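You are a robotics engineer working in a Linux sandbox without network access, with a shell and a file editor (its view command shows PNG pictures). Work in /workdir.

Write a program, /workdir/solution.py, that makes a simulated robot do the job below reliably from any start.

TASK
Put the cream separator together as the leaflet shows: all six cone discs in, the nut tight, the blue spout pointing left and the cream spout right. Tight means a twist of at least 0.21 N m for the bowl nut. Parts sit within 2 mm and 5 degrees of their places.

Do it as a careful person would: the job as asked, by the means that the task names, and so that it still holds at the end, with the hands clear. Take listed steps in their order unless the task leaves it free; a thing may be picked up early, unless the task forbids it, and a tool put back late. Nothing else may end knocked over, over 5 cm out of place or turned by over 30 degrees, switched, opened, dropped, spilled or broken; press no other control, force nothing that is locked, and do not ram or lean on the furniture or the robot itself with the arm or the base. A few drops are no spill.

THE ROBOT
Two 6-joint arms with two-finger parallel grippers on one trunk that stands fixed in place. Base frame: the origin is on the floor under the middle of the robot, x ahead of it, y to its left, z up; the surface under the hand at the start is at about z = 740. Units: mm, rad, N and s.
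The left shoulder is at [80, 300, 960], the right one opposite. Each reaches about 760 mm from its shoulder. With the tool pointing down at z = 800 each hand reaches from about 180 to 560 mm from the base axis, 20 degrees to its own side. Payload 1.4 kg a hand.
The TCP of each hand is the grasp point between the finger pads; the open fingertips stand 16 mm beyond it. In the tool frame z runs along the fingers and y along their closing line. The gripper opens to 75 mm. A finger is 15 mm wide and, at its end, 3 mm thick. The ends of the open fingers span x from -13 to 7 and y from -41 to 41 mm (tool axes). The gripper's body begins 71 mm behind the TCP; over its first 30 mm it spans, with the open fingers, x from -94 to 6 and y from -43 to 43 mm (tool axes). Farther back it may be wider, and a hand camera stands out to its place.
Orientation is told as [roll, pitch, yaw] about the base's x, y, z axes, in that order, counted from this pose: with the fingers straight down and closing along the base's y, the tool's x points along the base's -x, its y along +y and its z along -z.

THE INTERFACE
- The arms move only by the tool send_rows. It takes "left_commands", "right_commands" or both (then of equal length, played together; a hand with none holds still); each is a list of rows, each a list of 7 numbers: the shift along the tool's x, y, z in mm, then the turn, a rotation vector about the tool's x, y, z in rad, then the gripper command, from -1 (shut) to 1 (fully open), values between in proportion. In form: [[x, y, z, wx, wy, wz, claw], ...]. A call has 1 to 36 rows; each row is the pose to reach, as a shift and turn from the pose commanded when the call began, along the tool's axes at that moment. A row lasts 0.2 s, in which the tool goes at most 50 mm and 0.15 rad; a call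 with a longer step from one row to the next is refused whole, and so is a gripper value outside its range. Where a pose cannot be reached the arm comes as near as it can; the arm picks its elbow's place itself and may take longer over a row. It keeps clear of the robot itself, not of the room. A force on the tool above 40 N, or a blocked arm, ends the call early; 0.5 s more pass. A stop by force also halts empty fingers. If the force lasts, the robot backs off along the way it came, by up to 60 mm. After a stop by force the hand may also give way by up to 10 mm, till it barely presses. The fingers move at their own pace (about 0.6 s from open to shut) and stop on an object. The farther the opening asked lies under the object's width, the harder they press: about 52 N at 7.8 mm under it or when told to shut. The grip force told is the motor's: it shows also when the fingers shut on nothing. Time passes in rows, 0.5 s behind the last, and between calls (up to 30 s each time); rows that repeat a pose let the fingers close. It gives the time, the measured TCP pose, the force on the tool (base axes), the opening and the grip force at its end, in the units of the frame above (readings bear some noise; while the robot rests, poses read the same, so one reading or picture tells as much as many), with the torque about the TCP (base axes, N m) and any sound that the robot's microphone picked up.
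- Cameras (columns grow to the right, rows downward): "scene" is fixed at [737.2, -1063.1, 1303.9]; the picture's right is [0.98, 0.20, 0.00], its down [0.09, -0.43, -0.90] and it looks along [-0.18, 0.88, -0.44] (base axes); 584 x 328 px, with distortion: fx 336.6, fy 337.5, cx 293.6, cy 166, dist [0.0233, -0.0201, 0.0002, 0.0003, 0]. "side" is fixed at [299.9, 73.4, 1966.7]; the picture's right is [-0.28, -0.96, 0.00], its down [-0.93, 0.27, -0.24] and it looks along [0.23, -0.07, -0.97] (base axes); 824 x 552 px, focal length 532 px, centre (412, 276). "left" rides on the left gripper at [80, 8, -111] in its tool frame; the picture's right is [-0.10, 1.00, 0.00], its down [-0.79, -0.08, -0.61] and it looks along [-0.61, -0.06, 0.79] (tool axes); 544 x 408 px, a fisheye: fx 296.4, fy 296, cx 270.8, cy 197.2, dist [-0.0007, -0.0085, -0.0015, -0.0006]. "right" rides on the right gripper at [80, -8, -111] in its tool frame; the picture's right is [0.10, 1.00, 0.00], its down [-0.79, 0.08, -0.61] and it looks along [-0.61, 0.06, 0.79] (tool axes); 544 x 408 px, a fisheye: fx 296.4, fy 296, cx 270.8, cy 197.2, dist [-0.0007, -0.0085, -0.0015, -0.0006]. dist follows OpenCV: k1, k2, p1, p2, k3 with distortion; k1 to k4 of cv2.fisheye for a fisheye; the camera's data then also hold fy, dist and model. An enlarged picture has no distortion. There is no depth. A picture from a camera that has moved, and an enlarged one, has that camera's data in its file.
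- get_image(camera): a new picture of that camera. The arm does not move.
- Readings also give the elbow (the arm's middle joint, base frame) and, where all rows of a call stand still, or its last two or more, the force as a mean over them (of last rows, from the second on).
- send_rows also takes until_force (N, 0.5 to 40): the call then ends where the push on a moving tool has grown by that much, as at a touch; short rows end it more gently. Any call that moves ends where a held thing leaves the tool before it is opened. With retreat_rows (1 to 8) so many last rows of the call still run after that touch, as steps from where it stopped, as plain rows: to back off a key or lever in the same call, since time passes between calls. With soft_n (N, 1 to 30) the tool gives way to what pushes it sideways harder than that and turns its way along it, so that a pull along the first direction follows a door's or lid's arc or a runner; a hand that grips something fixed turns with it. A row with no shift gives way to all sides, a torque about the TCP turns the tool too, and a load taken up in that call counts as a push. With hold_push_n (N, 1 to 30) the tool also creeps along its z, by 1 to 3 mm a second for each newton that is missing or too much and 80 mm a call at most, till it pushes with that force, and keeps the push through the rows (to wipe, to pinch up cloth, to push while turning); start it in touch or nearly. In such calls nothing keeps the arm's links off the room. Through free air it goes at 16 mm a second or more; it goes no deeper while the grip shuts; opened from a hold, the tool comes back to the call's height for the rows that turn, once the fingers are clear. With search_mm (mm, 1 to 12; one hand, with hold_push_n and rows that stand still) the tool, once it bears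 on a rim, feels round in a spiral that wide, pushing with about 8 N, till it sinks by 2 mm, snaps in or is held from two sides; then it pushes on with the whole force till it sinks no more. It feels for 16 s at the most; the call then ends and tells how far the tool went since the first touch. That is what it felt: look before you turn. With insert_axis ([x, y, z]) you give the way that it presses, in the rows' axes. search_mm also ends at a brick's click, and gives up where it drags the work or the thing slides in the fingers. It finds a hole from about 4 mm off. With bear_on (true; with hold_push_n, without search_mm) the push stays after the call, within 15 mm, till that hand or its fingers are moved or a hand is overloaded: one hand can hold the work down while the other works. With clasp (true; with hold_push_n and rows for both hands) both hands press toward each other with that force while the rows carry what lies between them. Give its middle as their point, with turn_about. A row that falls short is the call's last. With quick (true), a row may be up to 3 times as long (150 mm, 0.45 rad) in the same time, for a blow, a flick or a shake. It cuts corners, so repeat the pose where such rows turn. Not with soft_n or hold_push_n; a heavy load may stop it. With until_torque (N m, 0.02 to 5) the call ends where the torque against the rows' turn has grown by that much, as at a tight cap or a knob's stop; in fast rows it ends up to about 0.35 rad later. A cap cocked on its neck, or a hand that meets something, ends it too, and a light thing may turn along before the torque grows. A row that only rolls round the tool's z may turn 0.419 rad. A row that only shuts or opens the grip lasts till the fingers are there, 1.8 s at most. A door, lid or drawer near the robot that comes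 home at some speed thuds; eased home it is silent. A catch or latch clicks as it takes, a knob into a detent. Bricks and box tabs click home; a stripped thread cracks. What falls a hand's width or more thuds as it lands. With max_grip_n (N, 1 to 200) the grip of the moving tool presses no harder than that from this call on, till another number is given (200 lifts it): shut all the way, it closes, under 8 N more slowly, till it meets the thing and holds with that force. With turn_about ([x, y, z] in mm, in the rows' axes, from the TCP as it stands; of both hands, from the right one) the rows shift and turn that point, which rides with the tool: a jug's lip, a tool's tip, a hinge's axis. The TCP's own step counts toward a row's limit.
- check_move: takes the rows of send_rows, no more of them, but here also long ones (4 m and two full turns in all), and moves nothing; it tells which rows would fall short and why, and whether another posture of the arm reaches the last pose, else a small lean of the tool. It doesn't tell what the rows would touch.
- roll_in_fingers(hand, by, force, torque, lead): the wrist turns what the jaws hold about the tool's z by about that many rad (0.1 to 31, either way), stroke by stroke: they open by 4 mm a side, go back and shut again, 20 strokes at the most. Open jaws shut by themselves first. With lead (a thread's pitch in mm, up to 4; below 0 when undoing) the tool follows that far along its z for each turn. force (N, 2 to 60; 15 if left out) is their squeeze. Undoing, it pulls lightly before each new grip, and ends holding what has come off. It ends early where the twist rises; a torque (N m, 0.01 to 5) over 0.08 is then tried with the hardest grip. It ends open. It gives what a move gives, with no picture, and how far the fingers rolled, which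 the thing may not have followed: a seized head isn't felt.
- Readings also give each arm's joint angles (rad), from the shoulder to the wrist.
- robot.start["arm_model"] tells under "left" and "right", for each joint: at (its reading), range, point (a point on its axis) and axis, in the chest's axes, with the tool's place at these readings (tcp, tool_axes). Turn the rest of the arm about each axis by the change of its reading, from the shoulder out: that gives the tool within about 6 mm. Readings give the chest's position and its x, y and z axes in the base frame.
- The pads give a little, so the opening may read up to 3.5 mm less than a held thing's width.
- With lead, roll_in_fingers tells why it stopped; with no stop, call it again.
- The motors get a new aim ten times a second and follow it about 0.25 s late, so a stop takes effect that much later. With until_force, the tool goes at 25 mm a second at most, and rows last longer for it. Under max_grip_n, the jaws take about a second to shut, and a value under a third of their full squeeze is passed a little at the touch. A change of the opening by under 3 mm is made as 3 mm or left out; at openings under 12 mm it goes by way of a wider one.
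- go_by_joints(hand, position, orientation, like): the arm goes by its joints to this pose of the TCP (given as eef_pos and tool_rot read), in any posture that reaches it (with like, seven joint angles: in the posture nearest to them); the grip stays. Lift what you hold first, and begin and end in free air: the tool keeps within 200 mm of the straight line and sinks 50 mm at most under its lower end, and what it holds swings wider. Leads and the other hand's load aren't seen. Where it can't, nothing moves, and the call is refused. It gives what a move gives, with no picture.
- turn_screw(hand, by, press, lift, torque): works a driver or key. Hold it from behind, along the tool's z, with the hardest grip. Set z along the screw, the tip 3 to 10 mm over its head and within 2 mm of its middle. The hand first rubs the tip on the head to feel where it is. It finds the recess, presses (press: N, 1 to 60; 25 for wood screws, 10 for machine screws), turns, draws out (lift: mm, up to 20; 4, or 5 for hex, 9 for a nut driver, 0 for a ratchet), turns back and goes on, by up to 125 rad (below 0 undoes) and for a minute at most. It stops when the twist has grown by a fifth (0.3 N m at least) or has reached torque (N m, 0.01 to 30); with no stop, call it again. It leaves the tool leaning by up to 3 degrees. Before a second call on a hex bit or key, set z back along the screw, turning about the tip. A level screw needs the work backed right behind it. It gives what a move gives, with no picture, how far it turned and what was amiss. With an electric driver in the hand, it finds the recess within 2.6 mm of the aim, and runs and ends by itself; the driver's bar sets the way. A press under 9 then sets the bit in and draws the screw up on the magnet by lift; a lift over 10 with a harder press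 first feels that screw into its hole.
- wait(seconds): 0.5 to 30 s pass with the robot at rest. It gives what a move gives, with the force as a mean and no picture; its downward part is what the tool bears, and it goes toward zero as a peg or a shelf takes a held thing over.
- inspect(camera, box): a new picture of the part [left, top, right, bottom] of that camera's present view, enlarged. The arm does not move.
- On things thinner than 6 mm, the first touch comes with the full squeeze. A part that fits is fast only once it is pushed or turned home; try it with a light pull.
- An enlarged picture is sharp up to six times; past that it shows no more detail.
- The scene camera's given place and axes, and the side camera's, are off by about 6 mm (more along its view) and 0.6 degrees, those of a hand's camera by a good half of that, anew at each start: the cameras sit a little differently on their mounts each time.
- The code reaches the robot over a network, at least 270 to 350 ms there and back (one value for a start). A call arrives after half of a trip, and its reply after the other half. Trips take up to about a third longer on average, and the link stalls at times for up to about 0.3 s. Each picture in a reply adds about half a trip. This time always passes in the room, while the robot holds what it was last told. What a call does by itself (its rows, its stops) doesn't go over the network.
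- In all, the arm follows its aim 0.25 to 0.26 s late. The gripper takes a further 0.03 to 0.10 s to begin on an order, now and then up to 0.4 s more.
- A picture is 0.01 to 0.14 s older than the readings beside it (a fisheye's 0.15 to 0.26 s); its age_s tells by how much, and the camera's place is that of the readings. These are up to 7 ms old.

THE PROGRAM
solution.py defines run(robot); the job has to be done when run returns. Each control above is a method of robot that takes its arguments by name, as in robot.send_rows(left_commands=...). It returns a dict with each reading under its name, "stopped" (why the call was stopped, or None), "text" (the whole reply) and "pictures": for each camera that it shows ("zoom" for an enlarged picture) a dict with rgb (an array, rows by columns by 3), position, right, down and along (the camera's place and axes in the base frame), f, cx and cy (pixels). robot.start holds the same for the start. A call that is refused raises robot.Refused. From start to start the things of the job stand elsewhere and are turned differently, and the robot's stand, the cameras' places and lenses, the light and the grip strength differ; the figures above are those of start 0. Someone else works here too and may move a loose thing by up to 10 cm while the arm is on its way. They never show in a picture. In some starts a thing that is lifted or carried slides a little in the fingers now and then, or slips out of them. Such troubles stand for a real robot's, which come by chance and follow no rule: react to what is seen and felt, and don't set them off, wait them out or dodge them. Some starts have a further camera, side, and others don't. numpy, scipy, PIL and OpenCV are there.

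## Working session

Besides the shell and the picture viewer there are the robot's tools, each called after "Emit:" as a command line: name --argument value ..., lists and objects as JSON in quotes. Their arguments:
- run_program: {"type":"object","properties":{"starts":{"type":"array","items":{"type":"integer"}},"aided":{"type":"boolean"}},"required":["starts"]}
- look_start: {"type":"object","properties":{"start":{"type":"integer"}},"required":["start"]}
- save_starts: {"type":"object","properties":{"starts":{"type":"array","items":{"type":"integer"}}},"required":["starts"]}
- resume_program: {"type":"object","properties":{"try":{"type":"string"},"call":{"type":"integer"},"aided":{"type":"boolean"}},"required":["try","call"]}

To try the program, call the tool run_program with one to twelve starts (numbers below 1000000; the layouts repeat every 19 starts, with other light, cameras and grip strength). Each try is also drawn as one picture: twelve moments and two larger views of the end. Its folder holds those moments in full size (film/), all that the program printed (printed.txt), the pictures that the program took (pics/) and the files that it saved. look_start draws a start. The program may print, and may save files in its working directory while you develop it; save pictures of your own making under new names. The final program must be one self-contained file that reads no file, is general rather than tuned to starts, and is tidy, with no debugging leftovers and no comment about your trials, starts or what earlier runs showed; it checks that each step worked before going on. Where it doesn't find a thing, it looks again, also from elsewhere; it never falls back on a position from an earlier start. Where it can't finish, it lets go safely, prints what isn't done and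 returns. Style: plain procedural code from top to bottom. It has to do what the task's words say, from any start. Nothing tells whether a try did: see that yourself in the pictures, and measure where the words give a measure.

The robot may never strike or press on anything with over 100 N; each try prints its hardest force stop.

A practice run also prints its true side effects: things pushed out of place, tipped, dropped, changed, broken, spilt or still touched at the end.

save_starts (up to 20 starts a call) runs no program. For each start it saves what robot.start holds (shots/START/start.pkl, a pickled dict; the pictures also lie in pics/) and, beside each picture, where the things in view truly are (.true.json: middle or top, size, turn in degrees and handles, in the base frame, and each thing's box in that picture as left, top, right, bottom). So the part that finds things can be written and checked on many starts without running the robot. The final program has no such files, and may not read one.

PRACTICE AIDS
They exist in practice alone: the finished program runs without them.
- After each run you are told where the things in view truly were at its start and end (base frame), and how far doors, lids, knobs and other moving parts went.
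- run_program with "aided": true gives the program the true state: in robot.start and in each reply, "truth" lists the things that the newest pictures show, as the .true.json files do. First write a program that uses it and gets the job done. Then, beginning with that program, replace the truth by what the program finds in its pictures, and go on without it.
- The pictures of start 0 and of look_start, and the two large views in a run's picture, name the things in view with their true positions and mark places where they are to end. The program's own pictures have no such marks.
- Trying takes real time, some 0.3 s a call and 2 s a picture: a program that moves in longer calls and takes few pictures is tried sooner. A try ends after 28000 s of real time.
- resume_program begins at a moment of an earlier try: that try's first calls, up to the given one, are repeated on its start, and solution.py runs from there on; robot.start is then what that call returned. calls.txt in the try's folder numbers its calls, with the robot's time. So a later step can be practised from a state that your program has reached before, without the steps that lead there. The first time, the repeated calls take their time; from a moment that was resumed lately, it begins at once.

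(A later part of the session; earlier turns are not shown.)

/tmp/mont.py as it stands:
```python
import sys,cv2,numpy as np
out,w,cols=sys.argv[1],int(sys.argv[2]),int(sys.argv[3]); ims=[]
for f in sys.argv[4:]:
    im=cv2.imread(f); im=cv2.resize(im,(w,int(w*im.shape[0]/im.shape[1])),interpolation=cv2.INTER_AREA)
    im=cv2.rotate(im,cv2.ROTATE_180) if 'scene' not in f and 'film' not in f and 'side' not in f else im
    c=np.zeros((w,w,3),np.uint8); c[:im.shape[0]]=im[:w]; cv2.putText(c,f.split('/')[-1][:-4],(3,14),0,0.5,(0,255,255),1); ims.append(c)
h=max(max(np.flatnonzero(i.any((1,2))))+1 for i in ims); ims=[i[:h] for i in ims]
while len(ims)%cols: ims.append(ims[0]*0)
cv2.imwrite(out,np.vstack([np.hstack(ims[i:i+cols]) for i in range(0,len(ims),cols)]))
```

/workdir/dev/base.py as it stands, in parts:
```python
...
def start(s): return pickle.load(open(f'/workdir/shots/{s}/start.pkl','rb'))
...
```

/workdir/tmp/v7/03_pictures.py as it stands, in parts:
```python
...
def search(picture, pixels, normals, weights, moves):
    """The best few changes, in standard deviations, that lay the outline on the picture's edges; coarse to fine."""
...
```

Emit:
run_program --starts '[200,203,205,206,207,213,214,216]' --aided false

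```text
start 200: the program ran to its end; ended at 1912 s after 750 calls; force stops 0; side effects: none; picture: runs/066_start200/film.png
truly, at the start (base frame, mm): sealing ring middle [456.0, 461.0, 762.0], turned -90.0 degrees; cone disc middle [457.0, 373.0, 769.0], turned -90.0 degrees; cone disc middle [458.0, 285.0, 769.0], turned -90.0 degrees; cone disc middle [458.0, 197.0, 769.0], turned -90.0 degrees; cone disc middle [546.0, 461.0, 769.0], turned -90.0 degrees; cone disc middle [547.0, 373.0, 769.0], turned -90.0 degrees; cone disc middle [548.0, 285.0, 769.0], turned -90.0 degrees; necked disc middle [548.0, 197.0, 778.0], turned -90.0 degrees; bowl hood middle [503.0, 70.0, 773.0], turned 68.0 degrees; milk spout middle [684.0, 337.0, 770.0], turned 96.0 degrees; cream spout middle [537.0, -179.0, 761.0], turned 88.0 degrees; float chamber middle [765.0, -99.0, 768.0], turned -141.0 degrees; float middle [557.0, -413.0, 752.0], turned -176.0 degrees; milk can middle [762.0, -344.0, 783.0], turned 96.0 degrees; bowl nut middle [419.0, 37.0, 746.0], turned 126.0 degrees; peg board middle [502.0, 329.0, 760.0], turned -90.0 degrees
truly, at the end (base frame, mm): sealing ring middle [645.0, 51.0, 850.0], turned -153.0 degrees; cone disc middle [645.0, 50.0, 867.0], turned -105.0 degrees; cone disc middle [645.0, 50.0, 871.0], turned -105.0 degrees; cone disc middle [645.0, 50.0, 879.0], turned -123.0 degrees; cone disc middle [645.0, 50.0, 883.0], turned -104.0 degrees; necked disc middle [645.0, 50.0, 896.0], turned -100.0 degrees; bowl hood middle [645.0, 49.0, 885.0], turned 72.0 degrees; milk spout middle [645.0, 87.0, 870.0], turned 89.0 degrees; cream spout middle [645.0, 13.0, 897.0], turned -89.0 degrees; float chamber middle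 [644.0, 50.0, 940.0], turned -132.0 degrees; float middle [645.0, 50.0, 950.0], turned -112.0 degrees; milk can middle [644.0, 51.0, 1003.0], turned 141.0 degrees; bowl nut middle [645.0, 50.0, 925.0], turned -146.0 degrees; peg board middle [502.0, 329.0, 760.0], turned -90.0 degrees
truly, parts that move: separator crank turns from 0 (shut) to 360 (open) degrees: -0 at the start, -0 to -0 on the way, -0 at the end
The separator is put together.

start 203: the program ran to its end; ended at 1928 s after 750 calls; force stops 0; side effects: none; picture: runs/066_start203/film.png
truly, at the start (base frame, mm): sealing ring middle [448.0, 458.0, 762.0], turned -87.0 degrees; cone disc middle [453.0, 370.0, 769.0], turned -87.0 degrees; cone disc middle [458.0, 282.0, 769.0], turned -87.0 degrees; cone disc middle [463.0, 194.0, 769.0], turned -87.0 degrees; cone disc middle [538.0, 463.0, 769.0], turned -87.0 degrees; cone disc middle [543.0, 375.0, 769.0], turned -87.0 degrees; cone disc middle [548.0, 287.0, 769.0], turned -87.0 degrees; necked disc middle [553.0, 199.0, 778.0], turned -87.0 degrees; bowl hood middle [524.0, 94.0, 773.0], turned 72.0 degrees; milk spout middle [691.0, 263.0, 770.0], turned 89.0 degrees; cream spout middle [485.0, -105.0, 761.0], turned -175.0 degrees; float chamber middle [679.0, -119.0, 768.0], turned -9.0 degrees; float middle [517.0, -268.0, 752.0], turned 162.0 degrees; milk can middle [751.0, -413.0, 783.0], turned 18.0 degrees; bowl nut middle [574.0, -1.0, 746.0], turned -18.0 degrees; peg board middle [500.0, 328.0, 760.0], turned -87.0 degrees
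truly, at the end (base frame, mm): sealing ring middle [645.0, 51.0, 850.0], turned -156.0 degrees; cone disc middle [645.0, 50.0, 863.0], turned -130.0 degrees; cone disc middle [645.0, 50.0, 867.0], turned -107.0 degrees; cone disc middle [645.0, 50.0, 875.0], turned -86.0 degrees; cone disc middle [645.0, 50.0, 878.0], turned -128.0 degrees; cone disc middle [645.0, 50.0, 882.0], turned -109.0 degrees; necked disc middle [645.0, 50.0, 895.0], turned -96.0 degrees; milk spout middle [646.0, 86.0, 870.0], turned 89.0 degrees; cream spout middle [644.0, 12.0, 897.0], turned -91.0 degrees; float chamber middle [644.0, 49.0, 940.0], turned -4.0 degrees; float middle [645.0, 50.0, 950.0], turned -172.0 degrees; milk can middle [644.0, 49.0, 1003.0], turned 74.0 degrees; bowl nut middle [645.0, 50.0, 925.0], turned 61.0 degrees; peg board middle [500.0, 328.0, 760.0], turned -87.0 degrees
truly, parts that move: separator crank turns from 0 (shut) to 360 (open) degrees: -0 at the start, -0 to -0 on the way, -0 at the end
The separator is put together.

start 205: the program ran to its end; ended at 1644 s after 641 calls; force stops 0; side effects: none; picture: runs/066_start205/film.png
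truly, at the start (base frame, mm): sealing ring middle [471.0, 361.0, 762.0], turned -93.0 degrees; cone disc middle [466.0, 273.0, 769.0], turned -93.0 degrees; cone disc middle [462.0, 186.0, 769.0], turned -93.0 degrees; cone disc middle [458.0, 98.0, 769.0], turned -93.0 degrees; cone disc middle [561.0, 357.0, 769.0], turned -93.0 degrees; cone disc middle [556.0, 269.0, 769.0], turned -93.0 degrees; cone disc middle [552.0, 181.0, 769.0], turned -93.0 degrees; necked disc middle [548.0, 93.0, 778.0], turned -93.0 degrees; bowl hood middle [467.0, -4.0, 773.0], turned -101.0 degrees; milk spout middle [704.0, 206.0, 770.0], turned -108.0 degrees; cream spout middle [500.0, -237.0, 761.0], turned -90.0 degrees; float chamber middle [706.0, -194.0, 768.0], turned 79.0 degrees; float middle [478.0, -410.0, 752.0], turned -14.0 degrees; milk can middle [744.0, -400.0, 783.0], turned 98.0 degrees; bowl nut middle [529.0, -99.0, 746.0], turned -150.0 degrees; peg board middle [509.0, 227.0, 760.0], turned -93.0 degrees
truly, at the end (base frame, mm): sealing ring middle [646.0, -50.0, 850.0], turned -165.0 degrees; cone disc middle [645.0, -50.0, 871.0], turned -146.0 degrees; cone disc middle [644.0, -50.0, 867.0], turned -123.0 degrees; cone disc middle [645.0, -50.0, 863.0], turned -90.0 degrees; cone disc middle [645.0, -50.0, 882.0], turned -113.0 degrees; cone disc middle [645.0, -50.0, 878.0], turned -135.0 degrees; cone disc middle [645.0, -50.0, 875.0], turned -113.0 degrees; necked disc middle [645.0, -50.0, 895.0], turned -90.0 degrees; bowl hood middle [645.0, -50.0, 885.0], turned -116.0 degrees; milk spout middle [644.0, -14.0, 870.0], turned 92.0 degrees; cream spout middle [645.0, -88.0, 897.0], turned -91.0 degrees; float chamber middle [646.0, -50.0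, 940.0], turned 68.0 degrees; float middle [645.0, -50.0, 950.0], turned 20.0 degrees; milk can middle [646.0, -50.0, 1003.0], turned 139.0 degrees; bowl nut middle [645.0, -50.0, 925.0], turned 12.0 degrees; peg board middle [509.0, 227.0, 760.0], turned -93.0 degrees
truly, parts that move: separator crank turns from 0 (shut) to 360 (open) degrees: -0 at the start, -0 to -0 on the way, -0 at the end
The separator is put together.

start 206: the program ran to its end; ended at 620 s after 221 calls; force stops 0; side effects: none; picture: runs/066_start206/film.png
truly, at the start (base frame, mm): sealing ring middle [460.0, 315.0, 762.0], turned -90.0 degrees; cone disc middle [460.0, 227.0, 769.0], turned -90.0 degrees; cone disc middle [459.0, 139.0, 769.0], turned -90.0 degrees; cone disc middle [458.0, 51.0, 769.0], turned -90.0 degrees; cone disc middle [550.0, 315.0, 769.0], turned -90.0 degrees; cone disc middle [550.0, 227.0, 769.0], turned -90.0 degrees; cone disc middle [549.0, 139.0, 769.0], turned -90.0 degrees; necked disc middle [548.0, 51.0, 778.0], turned -90.0 degrees; bowl hood middle [504.0, -50.0, 773.0], turned -74.0 degrees; milk spout middle [703.0, 119.0, 770.0], turned -74.0 degrees; cream spout middle [499.0, -261.0, 761.0], turned -88.0 degrees; float chamber middle [687.0, -230.0, 768.0], turned 79.0 degrees; float middle [523.0, -422.0, 752.0], turned 68.0 degrees; milk can middle [713.0, -546.0, 783.0], turned 29.0 degrees; bowl nut middle [418.0, -70.0, 746.0], turned -66.0 degrees; peg board middle [504.0, 183.0, 760.0], turned -90.0 degrees
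truly, at the end (base frame, mm): sealing ring middle [645.0, -100.0, 850.0], turned -162.0 degrees; cone disc middle [645.0, -101.0, 871.0], turned -136.0 degrees; cone disc middle [645.0, -101.0, 867.0], turned -136.0 degrees; cone disc middle [645.0, -101.0, 863.0], turned -114.0 degrees; cone disc middle [661.0, -128.0, 868.0], turned -144.0 degrees; cone disc middle [549.0, 227.0, 769.0], turned -90.0 degrees; cone disc middle [645.0, -101.0, 875.0], turned -91.0 degrees; necked disc middle [548.0, 51.0, 778.0], turned -90.0 degrees; bowl hood middle [504.0, -50.0, 773.0], turned -74.0 degrees; milk spout middle [703.0, 119.0, 770.0], turned -74.0 degrees; cream spout middle [499.0, -261.0, 761.0], turned -88.0 degrees; float chamber middle [687.0, -230.0, 768.0], turned 79.0 degrees; float middle [523.0, -422.0, 752.0], turned 68.0 degrees; milk can middle [713.0, -546.0, 783.0], turned 29.0 degrees; bowl nut middle [418.0, -70.0, 746.0], turned -66.0 degrees; peg board middle [504.0, 183.0, 760.0], turned -90.0 degrees
truly, parts that move: separator crank turns from 0 (shut) to 360 (open) degrees: -0 at the start, -0 to -0 on the way, -0 at the end
Not done: disc 5, disc 6, necked disc, hood, nut, milk spout, cream spout, chamber, float, can

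start 207: the program ran to its end; ended at 1676 s after 648 calls; force stops 0; side effects: none; picture: runs/066_start207/film.png
truly, at the start (base frame, mm): sealing ring middle [429.0, 230.0, 762.0], turned -91.0 degrees; cone disc middle [427.0, 142.0, 769.0], turned -91.0 degrees; cone disc middle [425.0, 54.0, 769.0], turned -91.0 degrees; cone disc middle [423.0, -34.0, 769.0], turned -91.0 degrees; cone disc middle [519.0, 228.0, 769.0], turned -91.0 degrees; cone disc middle [517.0, 140.0, 769.0], turned -91.0 degrees; cone disc middle [515.0, 52.0, 769.0], turned -91.0 degrees; necked disc middle [513.0, -36.0, 778.0], turned -91.0 degrees; bowl hood middle [461.0, -180.0, 773.0], turned 29.0 degrees; milk spout middle [656.0, 102.0, 770.0], turned 98.0 degrees; cream spout middle [484.0, -338.0, 761.0], turned -159.0 degrees; float chamber middle [728.0, -409.0, 768.0], turned 84.0 degrees; float middle [411.0, -522.0, 752.0], turned -177.0 degrees; milk can middle [583.0, -658.0, 783.0], turned 157.0 degrees; bowl nut middle [367.0, -161.0, 746.0], turned -71.0 degrees; peg board middle [471.0, 97.0, 760.0], turned -91.0 degrees
truly, at the end (base frame, mm): sealing ring middle [595.0, -199.0, 850.0], turned -119.0 degrees; cone disc middle [595.0, -200.0, 871.0], turned -137.0 degrees; cone disc middle [595.0, -200.0, 867.0], turned -137.0 degrees; cone disc middle [595.0, -200.0, 863.0], turned -121.0 degrees; cone disc middle [595.0, -200.0, 883.0], turned -133.0 degrees; cone disc middle [595.0, -201.0, 879.0], turned -137.0 degrees; cone disc middle [595.0, -200.0, 875.0], turned -157.0 degrees; necked disc middle [595.0, -200.0, 896.0], turned -110.0 degrees; bowl hood middle [594.0, -200.0, 885.0], turned 21.0 degrees; milk spout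 middle [596.0, -163.0, 870.0], turned 91.0 degrees; cream spout middle [597.0, -237.0, 897.0], turned -88.0 degrees; float chamber middle [595.0, -200.0, 940.0], turned 113.0 degrees; float middle [595.0, -199.0, 950.0], turned -135.0 degrees; milk can middle [595.0, -200.0, 1003.0], turned -154.0 degrees; bowl nut middle [595.0, -200.0, 925.0], turned 1.0 degrees; peg board middle [471.0, 97.0, 760.0], turned -91.0 degrees
truly, parts that move: separator crank turns from 0 (shut) to 360 (open) degrees: -0 at the start, -0 to -0 on the way, -0 at the end
The separator is put together.

start 213: the program ran to its end; ended at 1971 s after 797 calls; force stops 0; side effects: none; picture: runs/066_start213/film.png
truly, at the start (base frame, mm): sealing ring middle [437.0, 328.0, 762.0], turned -97.0 degrees; cone disc middle [426.0, 241.0, 769.0], turned -97.0 degrees; cone disc middle [416.0, 154.0, 769.0], turned -97.0 degrees; cone disc middle [405.0, 66.0, 769.0], turned -97.0 degrees; cone disc middle [526.0, 318.0, 769.0], turned -97.0 degrees; cone disc middle [515.0, 230.0, 769.0], turned -97.0 degrees; cone disc middle [505.0, 143.0, 769.0], turned -97.0 degrees; necked disc middle [494.0, 56.0, 778.0], turned -97.0 degrees; bowl hood middle [491.0, -130.0, 773.0], turned -84.0 degrees; milk spout middle [659.0, 141.0, 770.0], turned -84.0 degrees; cream spout middle [426.0, -286.0, 761.0], turned -89.0 degrees; float chamber middle [696.0, -210.0, 768.0], turned -132.0 degrees; float middle [504.0, -440.0, 752.0], turned 87.0 degrees; milk can middle [799.0, -486.0, 783.0], turned 53.0 degrees; bowl nut middle [457.0, -43.0, 746.0], turned 161.0 degrees; peg board middle [465.0, 192.0, 760.0], turned -97.0 degrees
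truly, at the end (base frame, mm): sealing ring middle [596.0, -100.0, 850.0], turned -170.0 degrees; cone disc middle [595.0, -100.0, 871.0], turned -137.0 degrees; cone disc middle [595.0, -100.0, 867.0], turned -137.0 degrees; cone disc middle [595.0, -100.0, 863.0], turned -115.0 degrees; cone disc middle [595.0, -100.0, 882.0], turned -105.0 degrees; cone disc middle [595.0, -100.0, 879.0], turned -145.0 degrees; cone disc middle [595.0, -100.0, 875.0], turned -137.0 degrees; necked disc middle [595.0, -100.0, 895.0], turned -116.0 degrees; bowl hood middle [595.0, -100.0, 885.0], turned -73.0 degrees; milk spout middle [596.0, -63.0, 870.0], turned 90.0 degrees; cream spout middle [596.0, -137.0, 897.0], turned -89.0 degrees; float chamber middle [595.0, -100.0, 940.0], turned -138.0 degrees; float middle [595.0, -101.0, 950.0], turned 120.0 degrees; milk can middle [595.0, -100.0, 1003.0], turned 82.0 degrees; peg board middle [465.0, 192.0, 760.0], turned -97.0 degrees
truly, parts that move: separator crank turns from 0 (shut) to 360 (open) degrees: -0 at the start, -0 to -0 on the way, -0 at the end
The separator is put together.

start 214: the program ran to its end; ended at 1679 s after 688 calls; force stops 0; side effects: none; picture: runs/066_start214/film.png
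truly, at the start (base frame, mm): sealing ring middle [432.0, 464.0, 762.0], turned -91.0 degrees; cone disc middle [430.0, 376.0, 769.0], turned -91.0 degrees; cone disc middle [429.0, 288.0, 769.0], turned -91.0 degrees; cone disc middle [427.0, 200.0, 769.0], turned -91.0 degrees; cone disc middle [522.0, 462.0, 769.0], turned -91.0 degrees; cone disc middle [520.0, 374.0, 769.0], turned -91.0 degrees; cone disc middle [519.0, 286.0, 769.0], turned -91.0 degrees; necked disc middle [517.0, 198.0, 778.0], turned -91.0 degrees; bowl hood middle [481.0, 13.0, 773.0], turned -174.0 degrees; milk spout middle [680.0, 236.0, 770.0], turned 121.0 degrees; cream spout middle [541.0, -225.0, 761.0], turned -65.0 degrees; float chamber middle [773.0, -49.0, 768.0], turned 61.0 degrees; float middle [488.0, -451.0, 752.0], turned -83.0 degrees; milk can middle [709.0, -452.0, 783.0], turned 178.0 degrees; bowl nut middle [413.0, -66.0, 746.0], turned -48.0 degrees; peg board middle [474.0, 331.0, 760.0], turned -91.0 degrees
truly, at the end (base frame, mm): sealing ring middle [595.0, 0.0, 850.0], turned -158.0 degrees; cone disc middle [594.0, 0.0, 867.0], turned 178.0 degrees; cone disc middle [594.0, 0.0, 871.0], turned -115.0 degrees; cone disc middle [594.0, 0.0, 863.0], turned -115.0 degrees; cone disc middle [595.0, 0.0, 882.0], turned -134.0 degrees; cone disc middle [595.0, 0.0, 878.0], turned -144.0 degrees; cone disc middle [595.0, 0.0, 875.0], turned -128.0 degrees; necked disc middle [595.0, 0.0, 895.0], turned -104.0 degrees; bowl hood middle [595.0, 0.0, 885.0], turned -176.0 degrees; milk spout middle [595.0, 37.0, 870.0], turned 90.0 degrees; cream spout middle [595.0, -36.0, 897.0], turned -90.0 degrees; float chamber middle [595.0, 0.0, 940.0], turned 44.0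 degrees; float middle [595.0, 0.0, 950.0], turned -34.0 degrees; milk can middle [595.0, 0.0, 1003.0], turned -141.0 degrees; bowl nut middle [595.0, 0.0, 925.0], turned 59.0 degrees; peg board middle [474.0, 331.0, 760.0], turned -91.0 degrees
truly, parts that move: separator crank turns from 0 (shut) to 360 (open) degrees: -0 at the start, -0 to -0 on the way, -0 at the end
The separator is put together.

start 216: the program ran to its end; ended at 1731 s after 655 calls; force stops 0; side effects: none; picture: runs/066_start216/film.png
truly, at the start (base frame, mm): sealing ring middle [450.0, 340.0, 762.0], turned -92.0 degrees; cone disc middle [448.0, 252.0, 769.0], turned -92.0 degrees; cone disc middle [445.0, 164.0, 769.0], turned -92.0 degrees; cone disc middle [442.0, 76.0, 769.0], turned -92.0 degrees; cone disc middle [540.0, 337.0, 769.0], turned -92.0 degrees; cone disc middle [538.0, 249.0, 769.0], turned -92.0 degrees; cone disc middle [535.0, 161.0, 769.0], turned -92.0 degrees; necked disc middle [532.0, 73.0, 778.0], turned -92.0 degrees; bowl hood middle [491.0, -71.0, 773.0], turned 93.0 degrees; milk spout middle [719.0, 139.0, 770.0], turned -21.0 degrees; cream spout middle [490.0, -244.0, 761.0], turned -77.0 degrees; float chamber middle [713.0, -163.0, 768.0], turned 143.0 degrees; float middle [457.0, -412.0, 752.0], turned -147.0 degrees; milk can middle [730.0, -448.0, 783.0], turned 102.0 degrees; bowl nut middle [421.0, -34.0, 746.0], turned -98.0 degrees; peg board middle [491.0, 206.0, 760.0], turned -92.0 degrees
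truly, at the end (base frame, mm): sealing ring middle [645.0, -50.0, 850.0], turned -163.0 degrees; cone disc middle [645.0, -50.0, 867.0], turned -122.0 degrees; cone disc middle [645.0, -50.0, 871.0], turned -122.0 degrees; cone disc middle [645.0, -50.0, 863.0], turned -100.0 degrees; cone disc middle [645.0, -50.0, 882.0], turned -106.0 degrees; cone disc middle [645.0, -50.0, 875.0], turned -111.0 degrees; cone disc middle [645.0, -51.0, 878.0], turned -88.0 degrees; necked disc middle [645.0, -50.0, 895.0], turned -88.0 degrees; bowl hood middle [644.0, -50.0, 885.0], turned 85.0 degrees; milk spout middle [646.0, -13.0, 870.0], turned 90.0 degrees; cream spout middle [646.0, -87.0, 897.0], turned -89.0 degrees; float chamber middle [645.0, -50.0, 940.0], turned 139.0 degrees; float middle [646.0, -50.0, 950.0], turned -112.0 degrees; milk can middle [645.0, -50.0, 1003.0], turned 142.0 degrees; bowl nut middle [645.0, -50.0, 925.0], turned -25.0 degrees; peg board middle [491.0, 206.0, 760.0], turned -92.0 degrees
truly, parts that move: separator crank turns from 0 (shut) to 360 (open) degrees: -0 at the start, -0 to -0 on the way, -0 at the end
The separator is put together.
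```

```bash
cd /workdir; sed -n '/^1[4-9][0-9] /p;/^2[0-9][0-9] /p' runs/066_start206/calls.txt | awk '{printf "%s:%s:%s ", $1,$2,substr($4,1,4)}'; echo; L=$(ls runs/066_start206/pics | grep png | tail -36); echo $L; P=runs/066_start206/pics; python /tmp/mont.py tmp/m1.png 256 5 $(for f in $(echo "$L" | head -25); do echo $P/$f; done)
```

```text
140:370.5:send 141:370.8:insp 142:371.8:insp 143:374.5:send 144:376.7:send 145:379.0:send 146:381.2:send 147:384.0:send 148:387.5:send 149:389.1:send 150:390.7:send 151:393.7:send 152:394.1:insp 153:395.1:insp 154:402.7:send 155:407.4:send 156:407.7:get_ 157:411.0:send 158:411.4:insp 159:414.1:send 160:416.9:send 161:420.1:send 162:423.6:send 163:423.9:insp 164:431.8:send 165:434.0:send 166:434.4:insp 167:435.3:insp 168:438.2:send 169:440.4:send 170:442.6:send 171:444.9:send 172:447.8:send 173:448.1:insp 174:449.1:insp 175:452.0:send 176:454.2:send 177:457.1:send 178:462.5:send 179:465.1:send 180:470.6:send 181:473.0:send 182:479.3:send 183:481.5:send 184:484.9:send 185:490.4:send 186:493.8:send 187:499.2:send 188:502.5:send 189:504.5:send 190:505.5:go_b 191:508.4:send 192:510.0:send 193:512.2:send 194:515.3:send 195:515.6:insp 196:516.5:insp 197:524.0:send 198:529.1:send 199:529.4:insp 200:530.4:insp 201:535.9:send 202:541.4:send 203:541.7:get_ 204:546.5:send 205:546.8:get_ 206:550.7:send 207:551.0:get_ 208:554.9:send 209:559.9:send 210:560.3:get_ 211:565.1:send 212:565.5:get_ 213:569.3:send 214:569.6:get_ 215:574.9:send 216:581.6:send 217:581.9:get_ 218:588.8:send 219:594.1:send 220:594.4:get_ 221:619.9:send 
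127_zoom.png 131_zoom.png 135_zoom.png 136_zoom.png 141_zoom.png 142_zoom.png 153_zoom.png 154_zoom.png 157_right.png 159_zoom.png 163_zoom.png 166_zoom.png 167_zoom.png 173_zoom.png 174_zoom.png 185_zoom.png 186_zoom.png 190_left.png 192_zoom.png 197_zoom.png 201_zoom.png 202_zoom.png 208_zoom.png 209_zoom.png 233_zoom.png 234_zoom.png 237_zoom.png 238_zoom.png 242_left.png 244_left.png 246_left.png 249_right.png 252_right.png 254_right.png 257_left.png 260_right.png
```

View /workdir/tmp/m1.png

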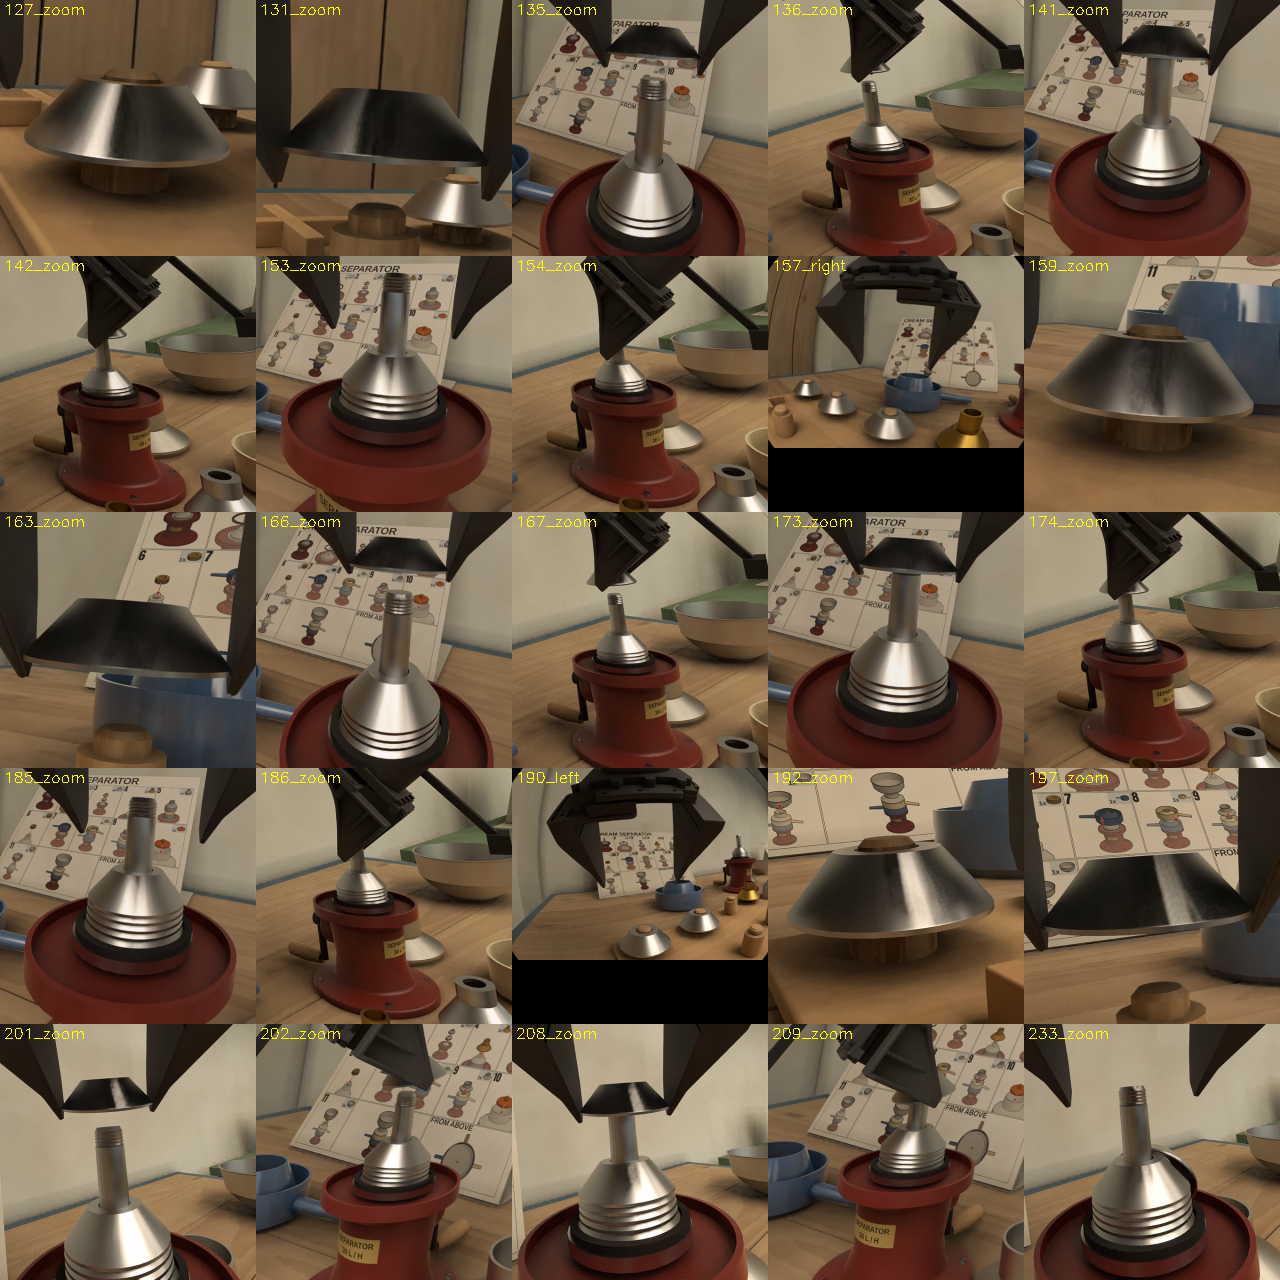

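```bash
cd /workdir && python - <<'E'
import glob,re,collections
tot=collections.Counter(); rows=[]
for f in sorted(glob.glob('runs/04[0-9]_start*/trace.txt')+glob.glob('runs/05[0-6]_start*/trace.txt')+glob.glob('runs/062_start*/trace.txt')):
    name=None; seq=''
    for l in open(f):
        m=re.search(r'> set_on (\w+) (.*)',l)
        if m: hand,name=m[1],m[2].strip(); seq=''
        elif name and 'wiggled' in l: seq+='w'
        elif name and 'lowered' in l: m=re.search(r'lowered (\w+) to (\d+) is ([\d.]+)',l); seq+='%s(%+.0f)'%(m[1][0],float(m[3])-int(m[2]))
        elif name and ' lined ' in l: seq+='.'
        elif name and 'LETGO' in l:
            k=re.sub(r' \d','',name)
            if k in ('ring','disc','necked disc','hood','nut'):
                tot[k]+=1
                if 'w' in seq: rows.append((k,f.split('/')[1],hand[0],name[-1],seq))
            name=None
print(tot)
for r in sorted(rows): print(*r)
E
P=runs/066_start206/pics; python /tmp/mont.py tmp/m1.png 426 3 $P/201_zoom.png $P/208_zoom.png $P/209_zoom.png $P/233_zoom.png $P/234_zoom.png $P/237_zoom.png
```

```text
Counter({'disc': 324, 'ring': 54, 'necked disc': 54, 'hood': 54, 'nut': 54})
disc 043_start60 r 3 ..wT(-2)T(-0)
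disc 043_start63 l 5 ..wT(-2)T(+0)
disc 043_start63 l 6 ..wT(-1)T(+1)
disc 043_start63 r 1 ..wT(-1)T(+1)
disc 043_start63 r 3 ..wT(-0)T(+2)
disc 043_start64 l 4 ..wT(-4)T(-1)
disc 043_start64 l 6 ..wT(-3)T(-0)
disc 043_start64 r 1 ..wT(-1)T(+1)
disc 043_start64 r 3 ..wT(-2)T(-1)
disc 043_start65 l 4 ..wT(-2)T(-1)
disc 043_start65 l 5 ..wT(+4)T(+6)
disc 043_start65 r 2 ..wT(-0)T(+0)
disc 043_start65 r 6 ..wT(-2)T(+0)
disc 043_start73 l 4 ..wT(+0)T(+0)
disc 043_start73 l 6 ..wT(-2)T(-1)
disc 043_start73 r 2 ..wT(+2)T(+2)
disc 043_start75 l 4 ..wT(-2)T(+1)
disc 043_start75 l 5 ..wT(-3)T(-1)
disc 043_start75 r 1 ..wT(-1)T(+0)
disc 043_start75 r 2 ..wT(+1)T(+4)
disc 043_start75 r 6 ..wT(-2)T(-0)
disc 044_start61 r 1 ..wT(-0)T(+3)
disc 044_start61 r 3 ..wT(-2)T(+1)
disc 044_start68 l 5 ..wT(-1)T(-1)
disc 044_start68 l 6 ..wT(-3)T(-1)
disc 044_start68 r 1 ..wT(+1)T(+1)
disc 044_start70 l 1 ..wT(+0)T(+3)
disc 044_start70 l 2 ..wT(-2)T(+0)
disc 044_start70 l 3 ..wT(+0)T(+0)
disc 044_start70 l 4 ..wT(-2)T(+0)
disc 044_start70 l 5 ..wT(-0)T(-0)
disc 044_start71 l 4 ..wT(-3)T(+1)
disc 044_start71 l 6 ..T(+0)wT(-1)
disc 044_start71 r 1 ..wT(-2)T(+3)
disc 044_start71 r 3 ..wT(-3)T(+0)
disc 044_start71 r 5 ..wT(+1)T(+2)
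disc 044_start72 l 2 ..wT(-4)T(+0)
disc 044_start72 l 5 ..wT(-3)T(+4)
disc 044_start72 l 6 ..wT(+0)T(+1)
disc 044_start72 r 1 ..wT(-1)T(+1)
disc 044_start72 r 3 ..wT(-2)T(-1)
disc 044_start83 l 5 ..wT(-1)T(-1)
disc 044_start83 l 6 ..wT(+4)T(-1)
disc 044_start83 r 2 ..wT(+0)T(-1)
disc 044_start83 r 4 ..wT(-2)T(+1)
disc 044_start85 l 5 ..wT(+1)wT(+1)
disc 044_start85 r 4 ..wT(-3)T(-0)
disc 046_start100 l 3 ..wT(-2)T(+3)
disc 046_start100 l 5 ..wT(-1)T(+2)
disc 046_start100 l 6 ..wT(+0)T(+2)
disc 046_start102 r 1 ..wT(-3)T(-0)
disc 046_start102 r 5 ..wT(+1)T(-1)
disc 046_start105 l 1 ..wT(-0)T(+3)
disc 046_start105 l 3 ..wT(+0)T(+0)
disc 046_start110 l 4 ..wT(+0)wT(+0)
disc 046_start110 l 5 ..wT(-2)T(+2)
disc 046_start110 l 6 ..wT(-6)T(+1)
disc 046_start110 r 1 ..wT(+2)T(+4)
disc 046_start110 r 2 ..wT(-0)T(+4)
disc 046_start94 l 4 ..wT(-2)T(+4)
disc 046_start94 l 5 ..wT(+1)wT(-0)
disc 046_start96 r 1 ..wT(+0)T(-0)
disc 046_start96 r 6 ..wT(-0)T(-2)
disc 046_start98 l 1 ..wT(-1)T(+1)
disc 046_start98 l 4 ..wT(+1)T(-1)
disc 046_start98 r 3 ..wT(-0)T(+2)
disc 048_start113 r 3 ..wT(-1)T(+0)
disc 048_start113 r 6 ..wT(+4)T(+4)
disc 048_start117 l 1 ..wT(-1)T(+3)
disc 048_start117 l 5 ..wT(-0)T(-1)
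disc 048_start117 l 6 ..wT(-0)T(+3)
disc 048_start121 l 4 ..wT(-0)T(+0)
disc 048_start121 r 1 ..wT(-1)T(+1)
disc 048_start121 r 2 ..wT(-2)T(+2)
disc 048_start121 r 3 ..wT(+1)T(+2)
disc 048_start121 r 5 ..T(-2)wwT(+6)
disc 048_start124 l 5 ..wT(-1)T(-1)
disc 048_start124 l 6 ..wT(-2)T(-0)
disc 048_start126 l 2 ..wT(-2)T(+1)
disc 048_start126 l 4 ..wT(-4)T(+1)
disc 048_start126 l 5 ..wT(-1)wT(-1)
disc 048_start126 r 1 ..wT(-1)T(+3)
disc 048_start130 l 5 ..wT(-2)T(+3)
disc 048_start130 l 6 ..wT(+0)T(-2)
disc 048_start130 r 2 ..wT(+1)T(+4)
disc 048_start130 r 3 ..wT(+0)T(-0)
disc 048_start131 r 4 ..wT(-2)T(+2)
disc 048_start131 r 6 ..wT(-1)T(+0)
disc 049_start137 l 5 ..wT(-2)T(+4)
disc 049_start137 l 6 ..wT(-2)T(+2)
disc 049_start137 r 1 ..wT(-1)T(+2)
disc 049_start138 l 3 ..wT(+2)T(+1)
disc 049_start138 l 4 ..wT(-2)T(+2)
disc 049_start138 l 6 ..wT(-4)T(+0)
disc 049_start140 l 4 ..T(+2)wT(+1)
disc 049_start140 r 6 ..wT(-2)T(+0)
disc 049_start141 l 4 ..wT(+1)wT(+5)
disc 049_start141 l 5 ..wT(-3)T(+1)
disc 049_start141 r 1 ..wT(-2)T(+3)
disc 049_start141 r 2 ..wT(-1)T(+0)
disc 049_start142 l 5 ..T(+0)wT(+2)
disc 049_start142 r 1 ..wT(+1)T(+0)
disc 049_start143 l 2 ..T(+3)wT(+5)
disc 049_start143 l 3 ..wT(+1)T(+2)
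disc 049_start143 l 4 ..wT(+1)T(+0)
disc 049_start143 l 6 ..wT(-1)T(+1)
disc 049_start144 l 5 ..wT(-1)T(+0)
disc 049_start144 l 6 ..wT(-3)T(+2)
disc 049_start144 r 1 ..wT(+0)T(+1)
disc 049_start144 r 2 ..wT(-1)T(+0)
disc 049_start145 l 2 ..wT(-2)T(+0)
disc 049_start145 l 4 ..T(+2)wT(+4)
disc 049_start145 l 6 ..wT(-2)T(+4)
disc 049_start145 r 1 ..wT(+1)T(+2)
disc 049_start145 r 3 ..wT(-0)T(+0)
disc 051_start153 r 1 ..wT(-2)T(+4)
disc 051_start165 l 2 ..wT(-0)T(+1)
disc 051_start165 l 6 ..wT(+1)T(+1)
disc 052_start143 l 1 ..wT(-1)T(+2)
disc 052_start143 l 2 ..wT(+2)T(+3)
disc 052_start143 l 3 ..wT(+0)T(+4)
disc 052_start143 l 5 ..wT(-1)T(-1)
disc 052_start153 r 2 ..wT(+2)T(+2)
disc 052_start153 r 5 ..wT(+0)T(+0)
disc 052_start153 r 6 ..wT(-0)T(-0)
disc 052_start168 l 5 ..wT(-1)T(-2)
disc 052_start168 l 6 ..wT(+2)wT(-2)
disc 052_start168 r 1 ..wT(-0)T(+2)
disc 052_start168 r 3 ..wT(+2)T(+6)
disc 052_start169 r 1 ..wT(+0)T(+1)
disc 052_start169 r 2 ..wT(+3)T(+2)
disc 052_start169 r 4 ..wT(-1)T(+1)
disc 052_start169 r 6 ..wT(+0)T(+2)
disc 052_start170 l 4 ..wT(-3)T(+2)
disc 052_start170 l 5 ..wT(-2)T(+1)
disc 052_start170 r 1 ..wT(+2)T(+2)
disc 052_start170 r 2 ..wT(-1)T(+1)
disc 052_start170 r 6 ..wT(+3)T(+2)
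disc 062_start173 l 5 ..wT(-0)wT(-1)
disc 062_start173 r 2 ..wT(-2)T(+1)
disc 062_start173 r 4 ..wT(-2)T(+1)
disc 062_start175 r 2 ..wT(-2)T(-1)
disc 062_start176 l 2 ..wT(-1)T(+2)
disc 062_start176 l 3 ..wT(+2)T(+3)
disc 062_start176 l 5 ..T(+1)wT(+4)
disc 062_start177 l 5 ..wT(+1)wT(-1)
disc 062_start177 l 6 ..wT(-1)T(-3)
disc 062_start177 r 2 ..wT(-0)T(+1)
disc 062_start179 l 4 ..wT(+1)T(-1)
disc 062_start179 r 1 ..wT(+2)T(+2)
disc 062_start180 l 6 ..wT(-0)wT(+4)
disc 062_start180 r 4 ..wT(-0)T(-1)
disc 062_start182 l 5 ..wT(-2)T(+1)
disc 062_start182 l 6 ..wT(-4)T(+0)
disc 062_start182 r 3 ..wT(-0)T(-1)
hood 043_start63 r d ..T(-1)wT(+1)
hood 043_start65 l d ..T(-1)wT(-1)
hood 043_start73 r d ..T(+2)wT(+1)
hood 044_start77 r d ..T(+2)wT(-0)
hood 044_start83 r d ..T(+2)wT(-1)
hood 046_start102 r d ..T(+4)wT(+1)
hood 046_start94 r d ..T(+1)wT(+0)
hood 046_start96 r d ..T(-1)wT(+0)
hood 048_start113 r d ..T(+1)wT(-1)
hood 048_start117 l d ..T(+3)wT(-1)
hood 048_start121 r d ..T(+2)wT(+5)
hood 048_start124 l d ..T(+3)wT(+1)
hood 048_start126 r d ..T(+0)wT(+0)
hood 048_start131 r d ..T(+1)wT(+1)
hood 049_start137 r d ..T(+2)wT(+0)
hood 049_start138 l d ..T(+1)wT(+1)
hood 049_start141 r d ..T(+0)wT(-1)
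hood 049_start142 r d ..T(+0)wT(+0)
hood 049_start143 l d ..T(-1)wT(+2)
hood 049_start144 l d ..T(+1)wT(+0)
hood 051_start165 l d ..T(+1)wT(+2)
hood 052_start143 l d ..T(-0)wT(-2)
hood 052_start153 r d ..T(+1)wT(+0)
hood 062_start173 r d ..T(+1)wT(-0)
hood 062_start175 r d ..T(+1)wT(+1)
hood 062_start179 l d ..T(+2)wT(-2)
hood 062_start184 l d ..T(+0)wT(+0)
necked disc 043_start63 r c ..wT(+1)T(+2)
necked disc 043_start75 r c ..wT(+0)T(+0)
necked disc 044_start70 l c ..wT(+2)wwT(+1)
necked disc 044_start72 r c ..wwwF(+8)..T(+1)T(-1)
necked disc 046_start100 l c ..wT(+2)T(+2)
necked disc 046_start102 r c ..wT(-3)T(-1)
necked disc 046_start108 l c ..wT(+3)T(-0)
necked disc 046_start96 r c ..wT(-1)T(+3)
necked disc 046_start98 l c ..wT(-1)T(+1)
necked disc 048_start113 r c ..wT(+0)wT(+2)
necked disc 048_start117 l c ..wT(+0)T(+1)
necked disc 048_start124 l c ..wT(+0)T(+6)
necked disc 048_start130 r c ..wT(+0)T(+6)
necked disc 049_start140 r c ..wT(+0)wT(+6)
necked disc 049_start143 l c ..wT(-1)T(-0)
necked disc 049_start145 r c ..wT(+2)T(+3)
necked disc 051_start153 r c ..wT(+2)T(+2)
necked disc 051_start165 l c ..wT(+2)T(+1)
necked disc 062_start184 l c ..wT(+1)T(+1)
nut 048_start121 r t ..wwwF(+10)..wwwF(+9)..T(+1)
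```

View /workdir/tmp/m1.png

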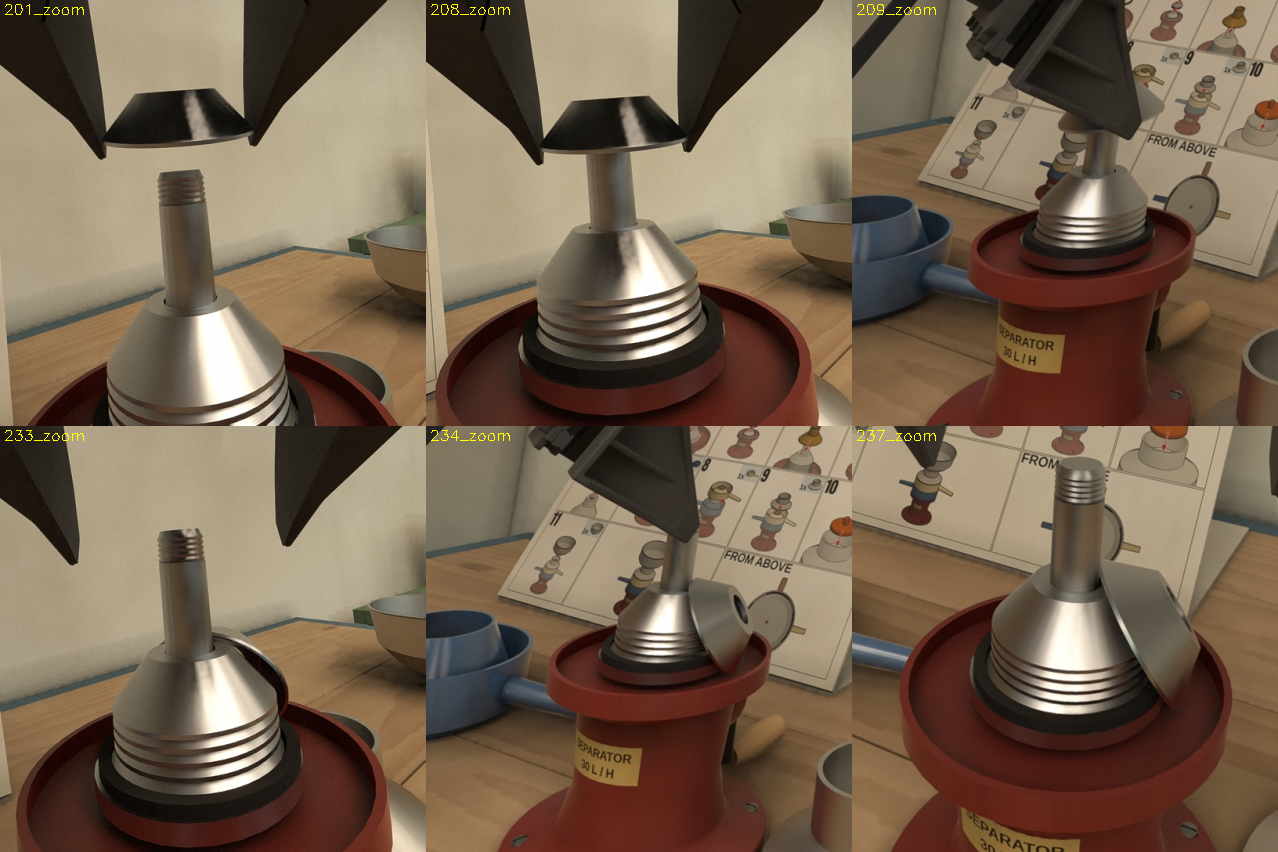

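```bash
cd /workdir && cat > solution.py <<'E'
import cv2
def run(robot):
    print({k:robot.start[k] for k in ('left_eef_pos','left_tool_rot','left_ft_force','left_grip_width','left_gripper_force')})
    a=robot.inspect(camera='left',box=[180,90,360,270])['pictures']['zoom']['rgb']
    b=robot.inspect(camera='right',box=[340,45,420,125])['pictures']['zoom']['rgb']
    cv2.imwrite('both.png',cv2.hconcat([cv2.resize(x,(500,500))[::-1,::-1,::-1] for x in (a,b)]))
E
cat runs/066_start206/pics/208_zoom.json; echo; cat runs/066_start206/pics/209_zoom.json
```

```text
{"position": [533.3, -14.9, 906.8], "right": [0.6174, 0.7826, 0.0795], "down": [-0.1876, 0.0483, 0.9811], "along": [0.764, -0.6206, 0.1766], "f": 436.6, "cx": 304.6, "cy": 398.1, "age_s": 0.224}
{"position": [250.6, -447.9, 1041.8], "right": [-0.3811, 0.9173, -0.1149], "down": [-0.1704, 0.0524, 0.984], "along": [0.9087, 0.3947, 0.1362], "f": 1009.6, "cx": -203.0, "cy": 751.3, "age_s": 0.196}
```

Emit:
resume_program --try "066_start206" --call 179

```text
start 206: the program ran to its end; ended at 466 s after 2 calls; force stops 0; side effects: sep disc3 is still touched; picture: runs/067_start206/film.png
truly, at the start (base frame, mm): sealing ring middle [460.0, 315.0, 762.0], turned -90.0 degrees; cone disc middle [460.0, 227.0, 769.0], turned -90.0 degrees; cone disc middle [459.0, 139.0, 769.0], turned -90.0 degrees; cone disc middle [458.0, 51.0, 769.0], turned -90.0 degrees; cone disc middle [550.0, 315.0, 769.0], turned -90.0 degrees; cone disc middle [550.0, 227.0, 769.0], turned -90.0 degrees; cone disc middle [549.0, 139.0, 769.0], turned -90.0 degrees; necked disc middle [548.0, 51.0, 778.0], turned -90.0 degrees; bowl hood middle [504.0, -50.0, 773.0], turned -74.0 degrees; milk spout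 middle [703.0, 119.0, 770.0], turned -74.0 degrees; cream spout middle [499.0, -261.0, 761.0], turned -88.0 degrees; float chamber middle [687.0, -230.0, 768.0], turned 79.0 degrees; float middle [523.0, -422.0, 752.0], turned 68.0 degrees; milk can middle [713.0, -546.0, 783.0], turned 29.0 degrees; bowl nut middle [418.0, -70.0, 746.0], turned -66.0 degrees; peg board middle [504.0, 183.0, 760.0], turned -90.0 degrees
truly, at the end (base frame, mm): sealing ring middle [645.0, -100.0, 850.0], turned -162.0 degrees; cone disc middle [646.0, -100.0, 871.0], turned -132.0 degrees; cone disc middle [645.0, -100.0, 867.0], turned -128.0 degrees; cone disc middle [645.0, -100.0, 863.0], turned -106.0 degrees; cone disc middle [653.0, -106.0, 922.0], turned -107.0 degrees; cone disc middle [549.0, 227.0, 769.0], turned -90.0 degrees; cone disc middle [645.0, -100.0, 875.0], turned -96.0 degrees; necked disc middle [548.0, 51.0, 778.0], turned -90.0 degrees; bowl hood middle [504.0, -50.0, 773.0], turned -74.0 degrees; milk spout middle [703.0, 119.0, 770.0], turned -74.0 degrees; cream spout middle [499.0, -261.0, 761.0], turned -88.0 degrees; float chamber middle [687.0, -230.0, 768.0], turned 79.0 degrees; float middle [523.0, -422.0, 752.0], turned 68.0 degrees; milk can middle [713.0, -546.0, 783.0], turned 29.0 degrees; bowl nut middle [418.0, -70.0, 746.0], turned -66.0 degrees; separator crank middle [736.0, -100.0, 769.0], turned to -0.0 degrees (shut 0.0, open 360.0)
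truly, parts that move: separator crank turns from 0 (shut) to 360 (open) degrees: -0 at the start, -0 to -0 on the way, -0 at the end
{'left_eef_pos': [645.1, -101.2, 922.8], 'left_tool_rot': [-0.018, -1.1, -0.605], 'left_ft_force': [2.4, -0.8, 1.2], 'left_grip_width': 59.2, 'left_gripper_force': 11.3}
```

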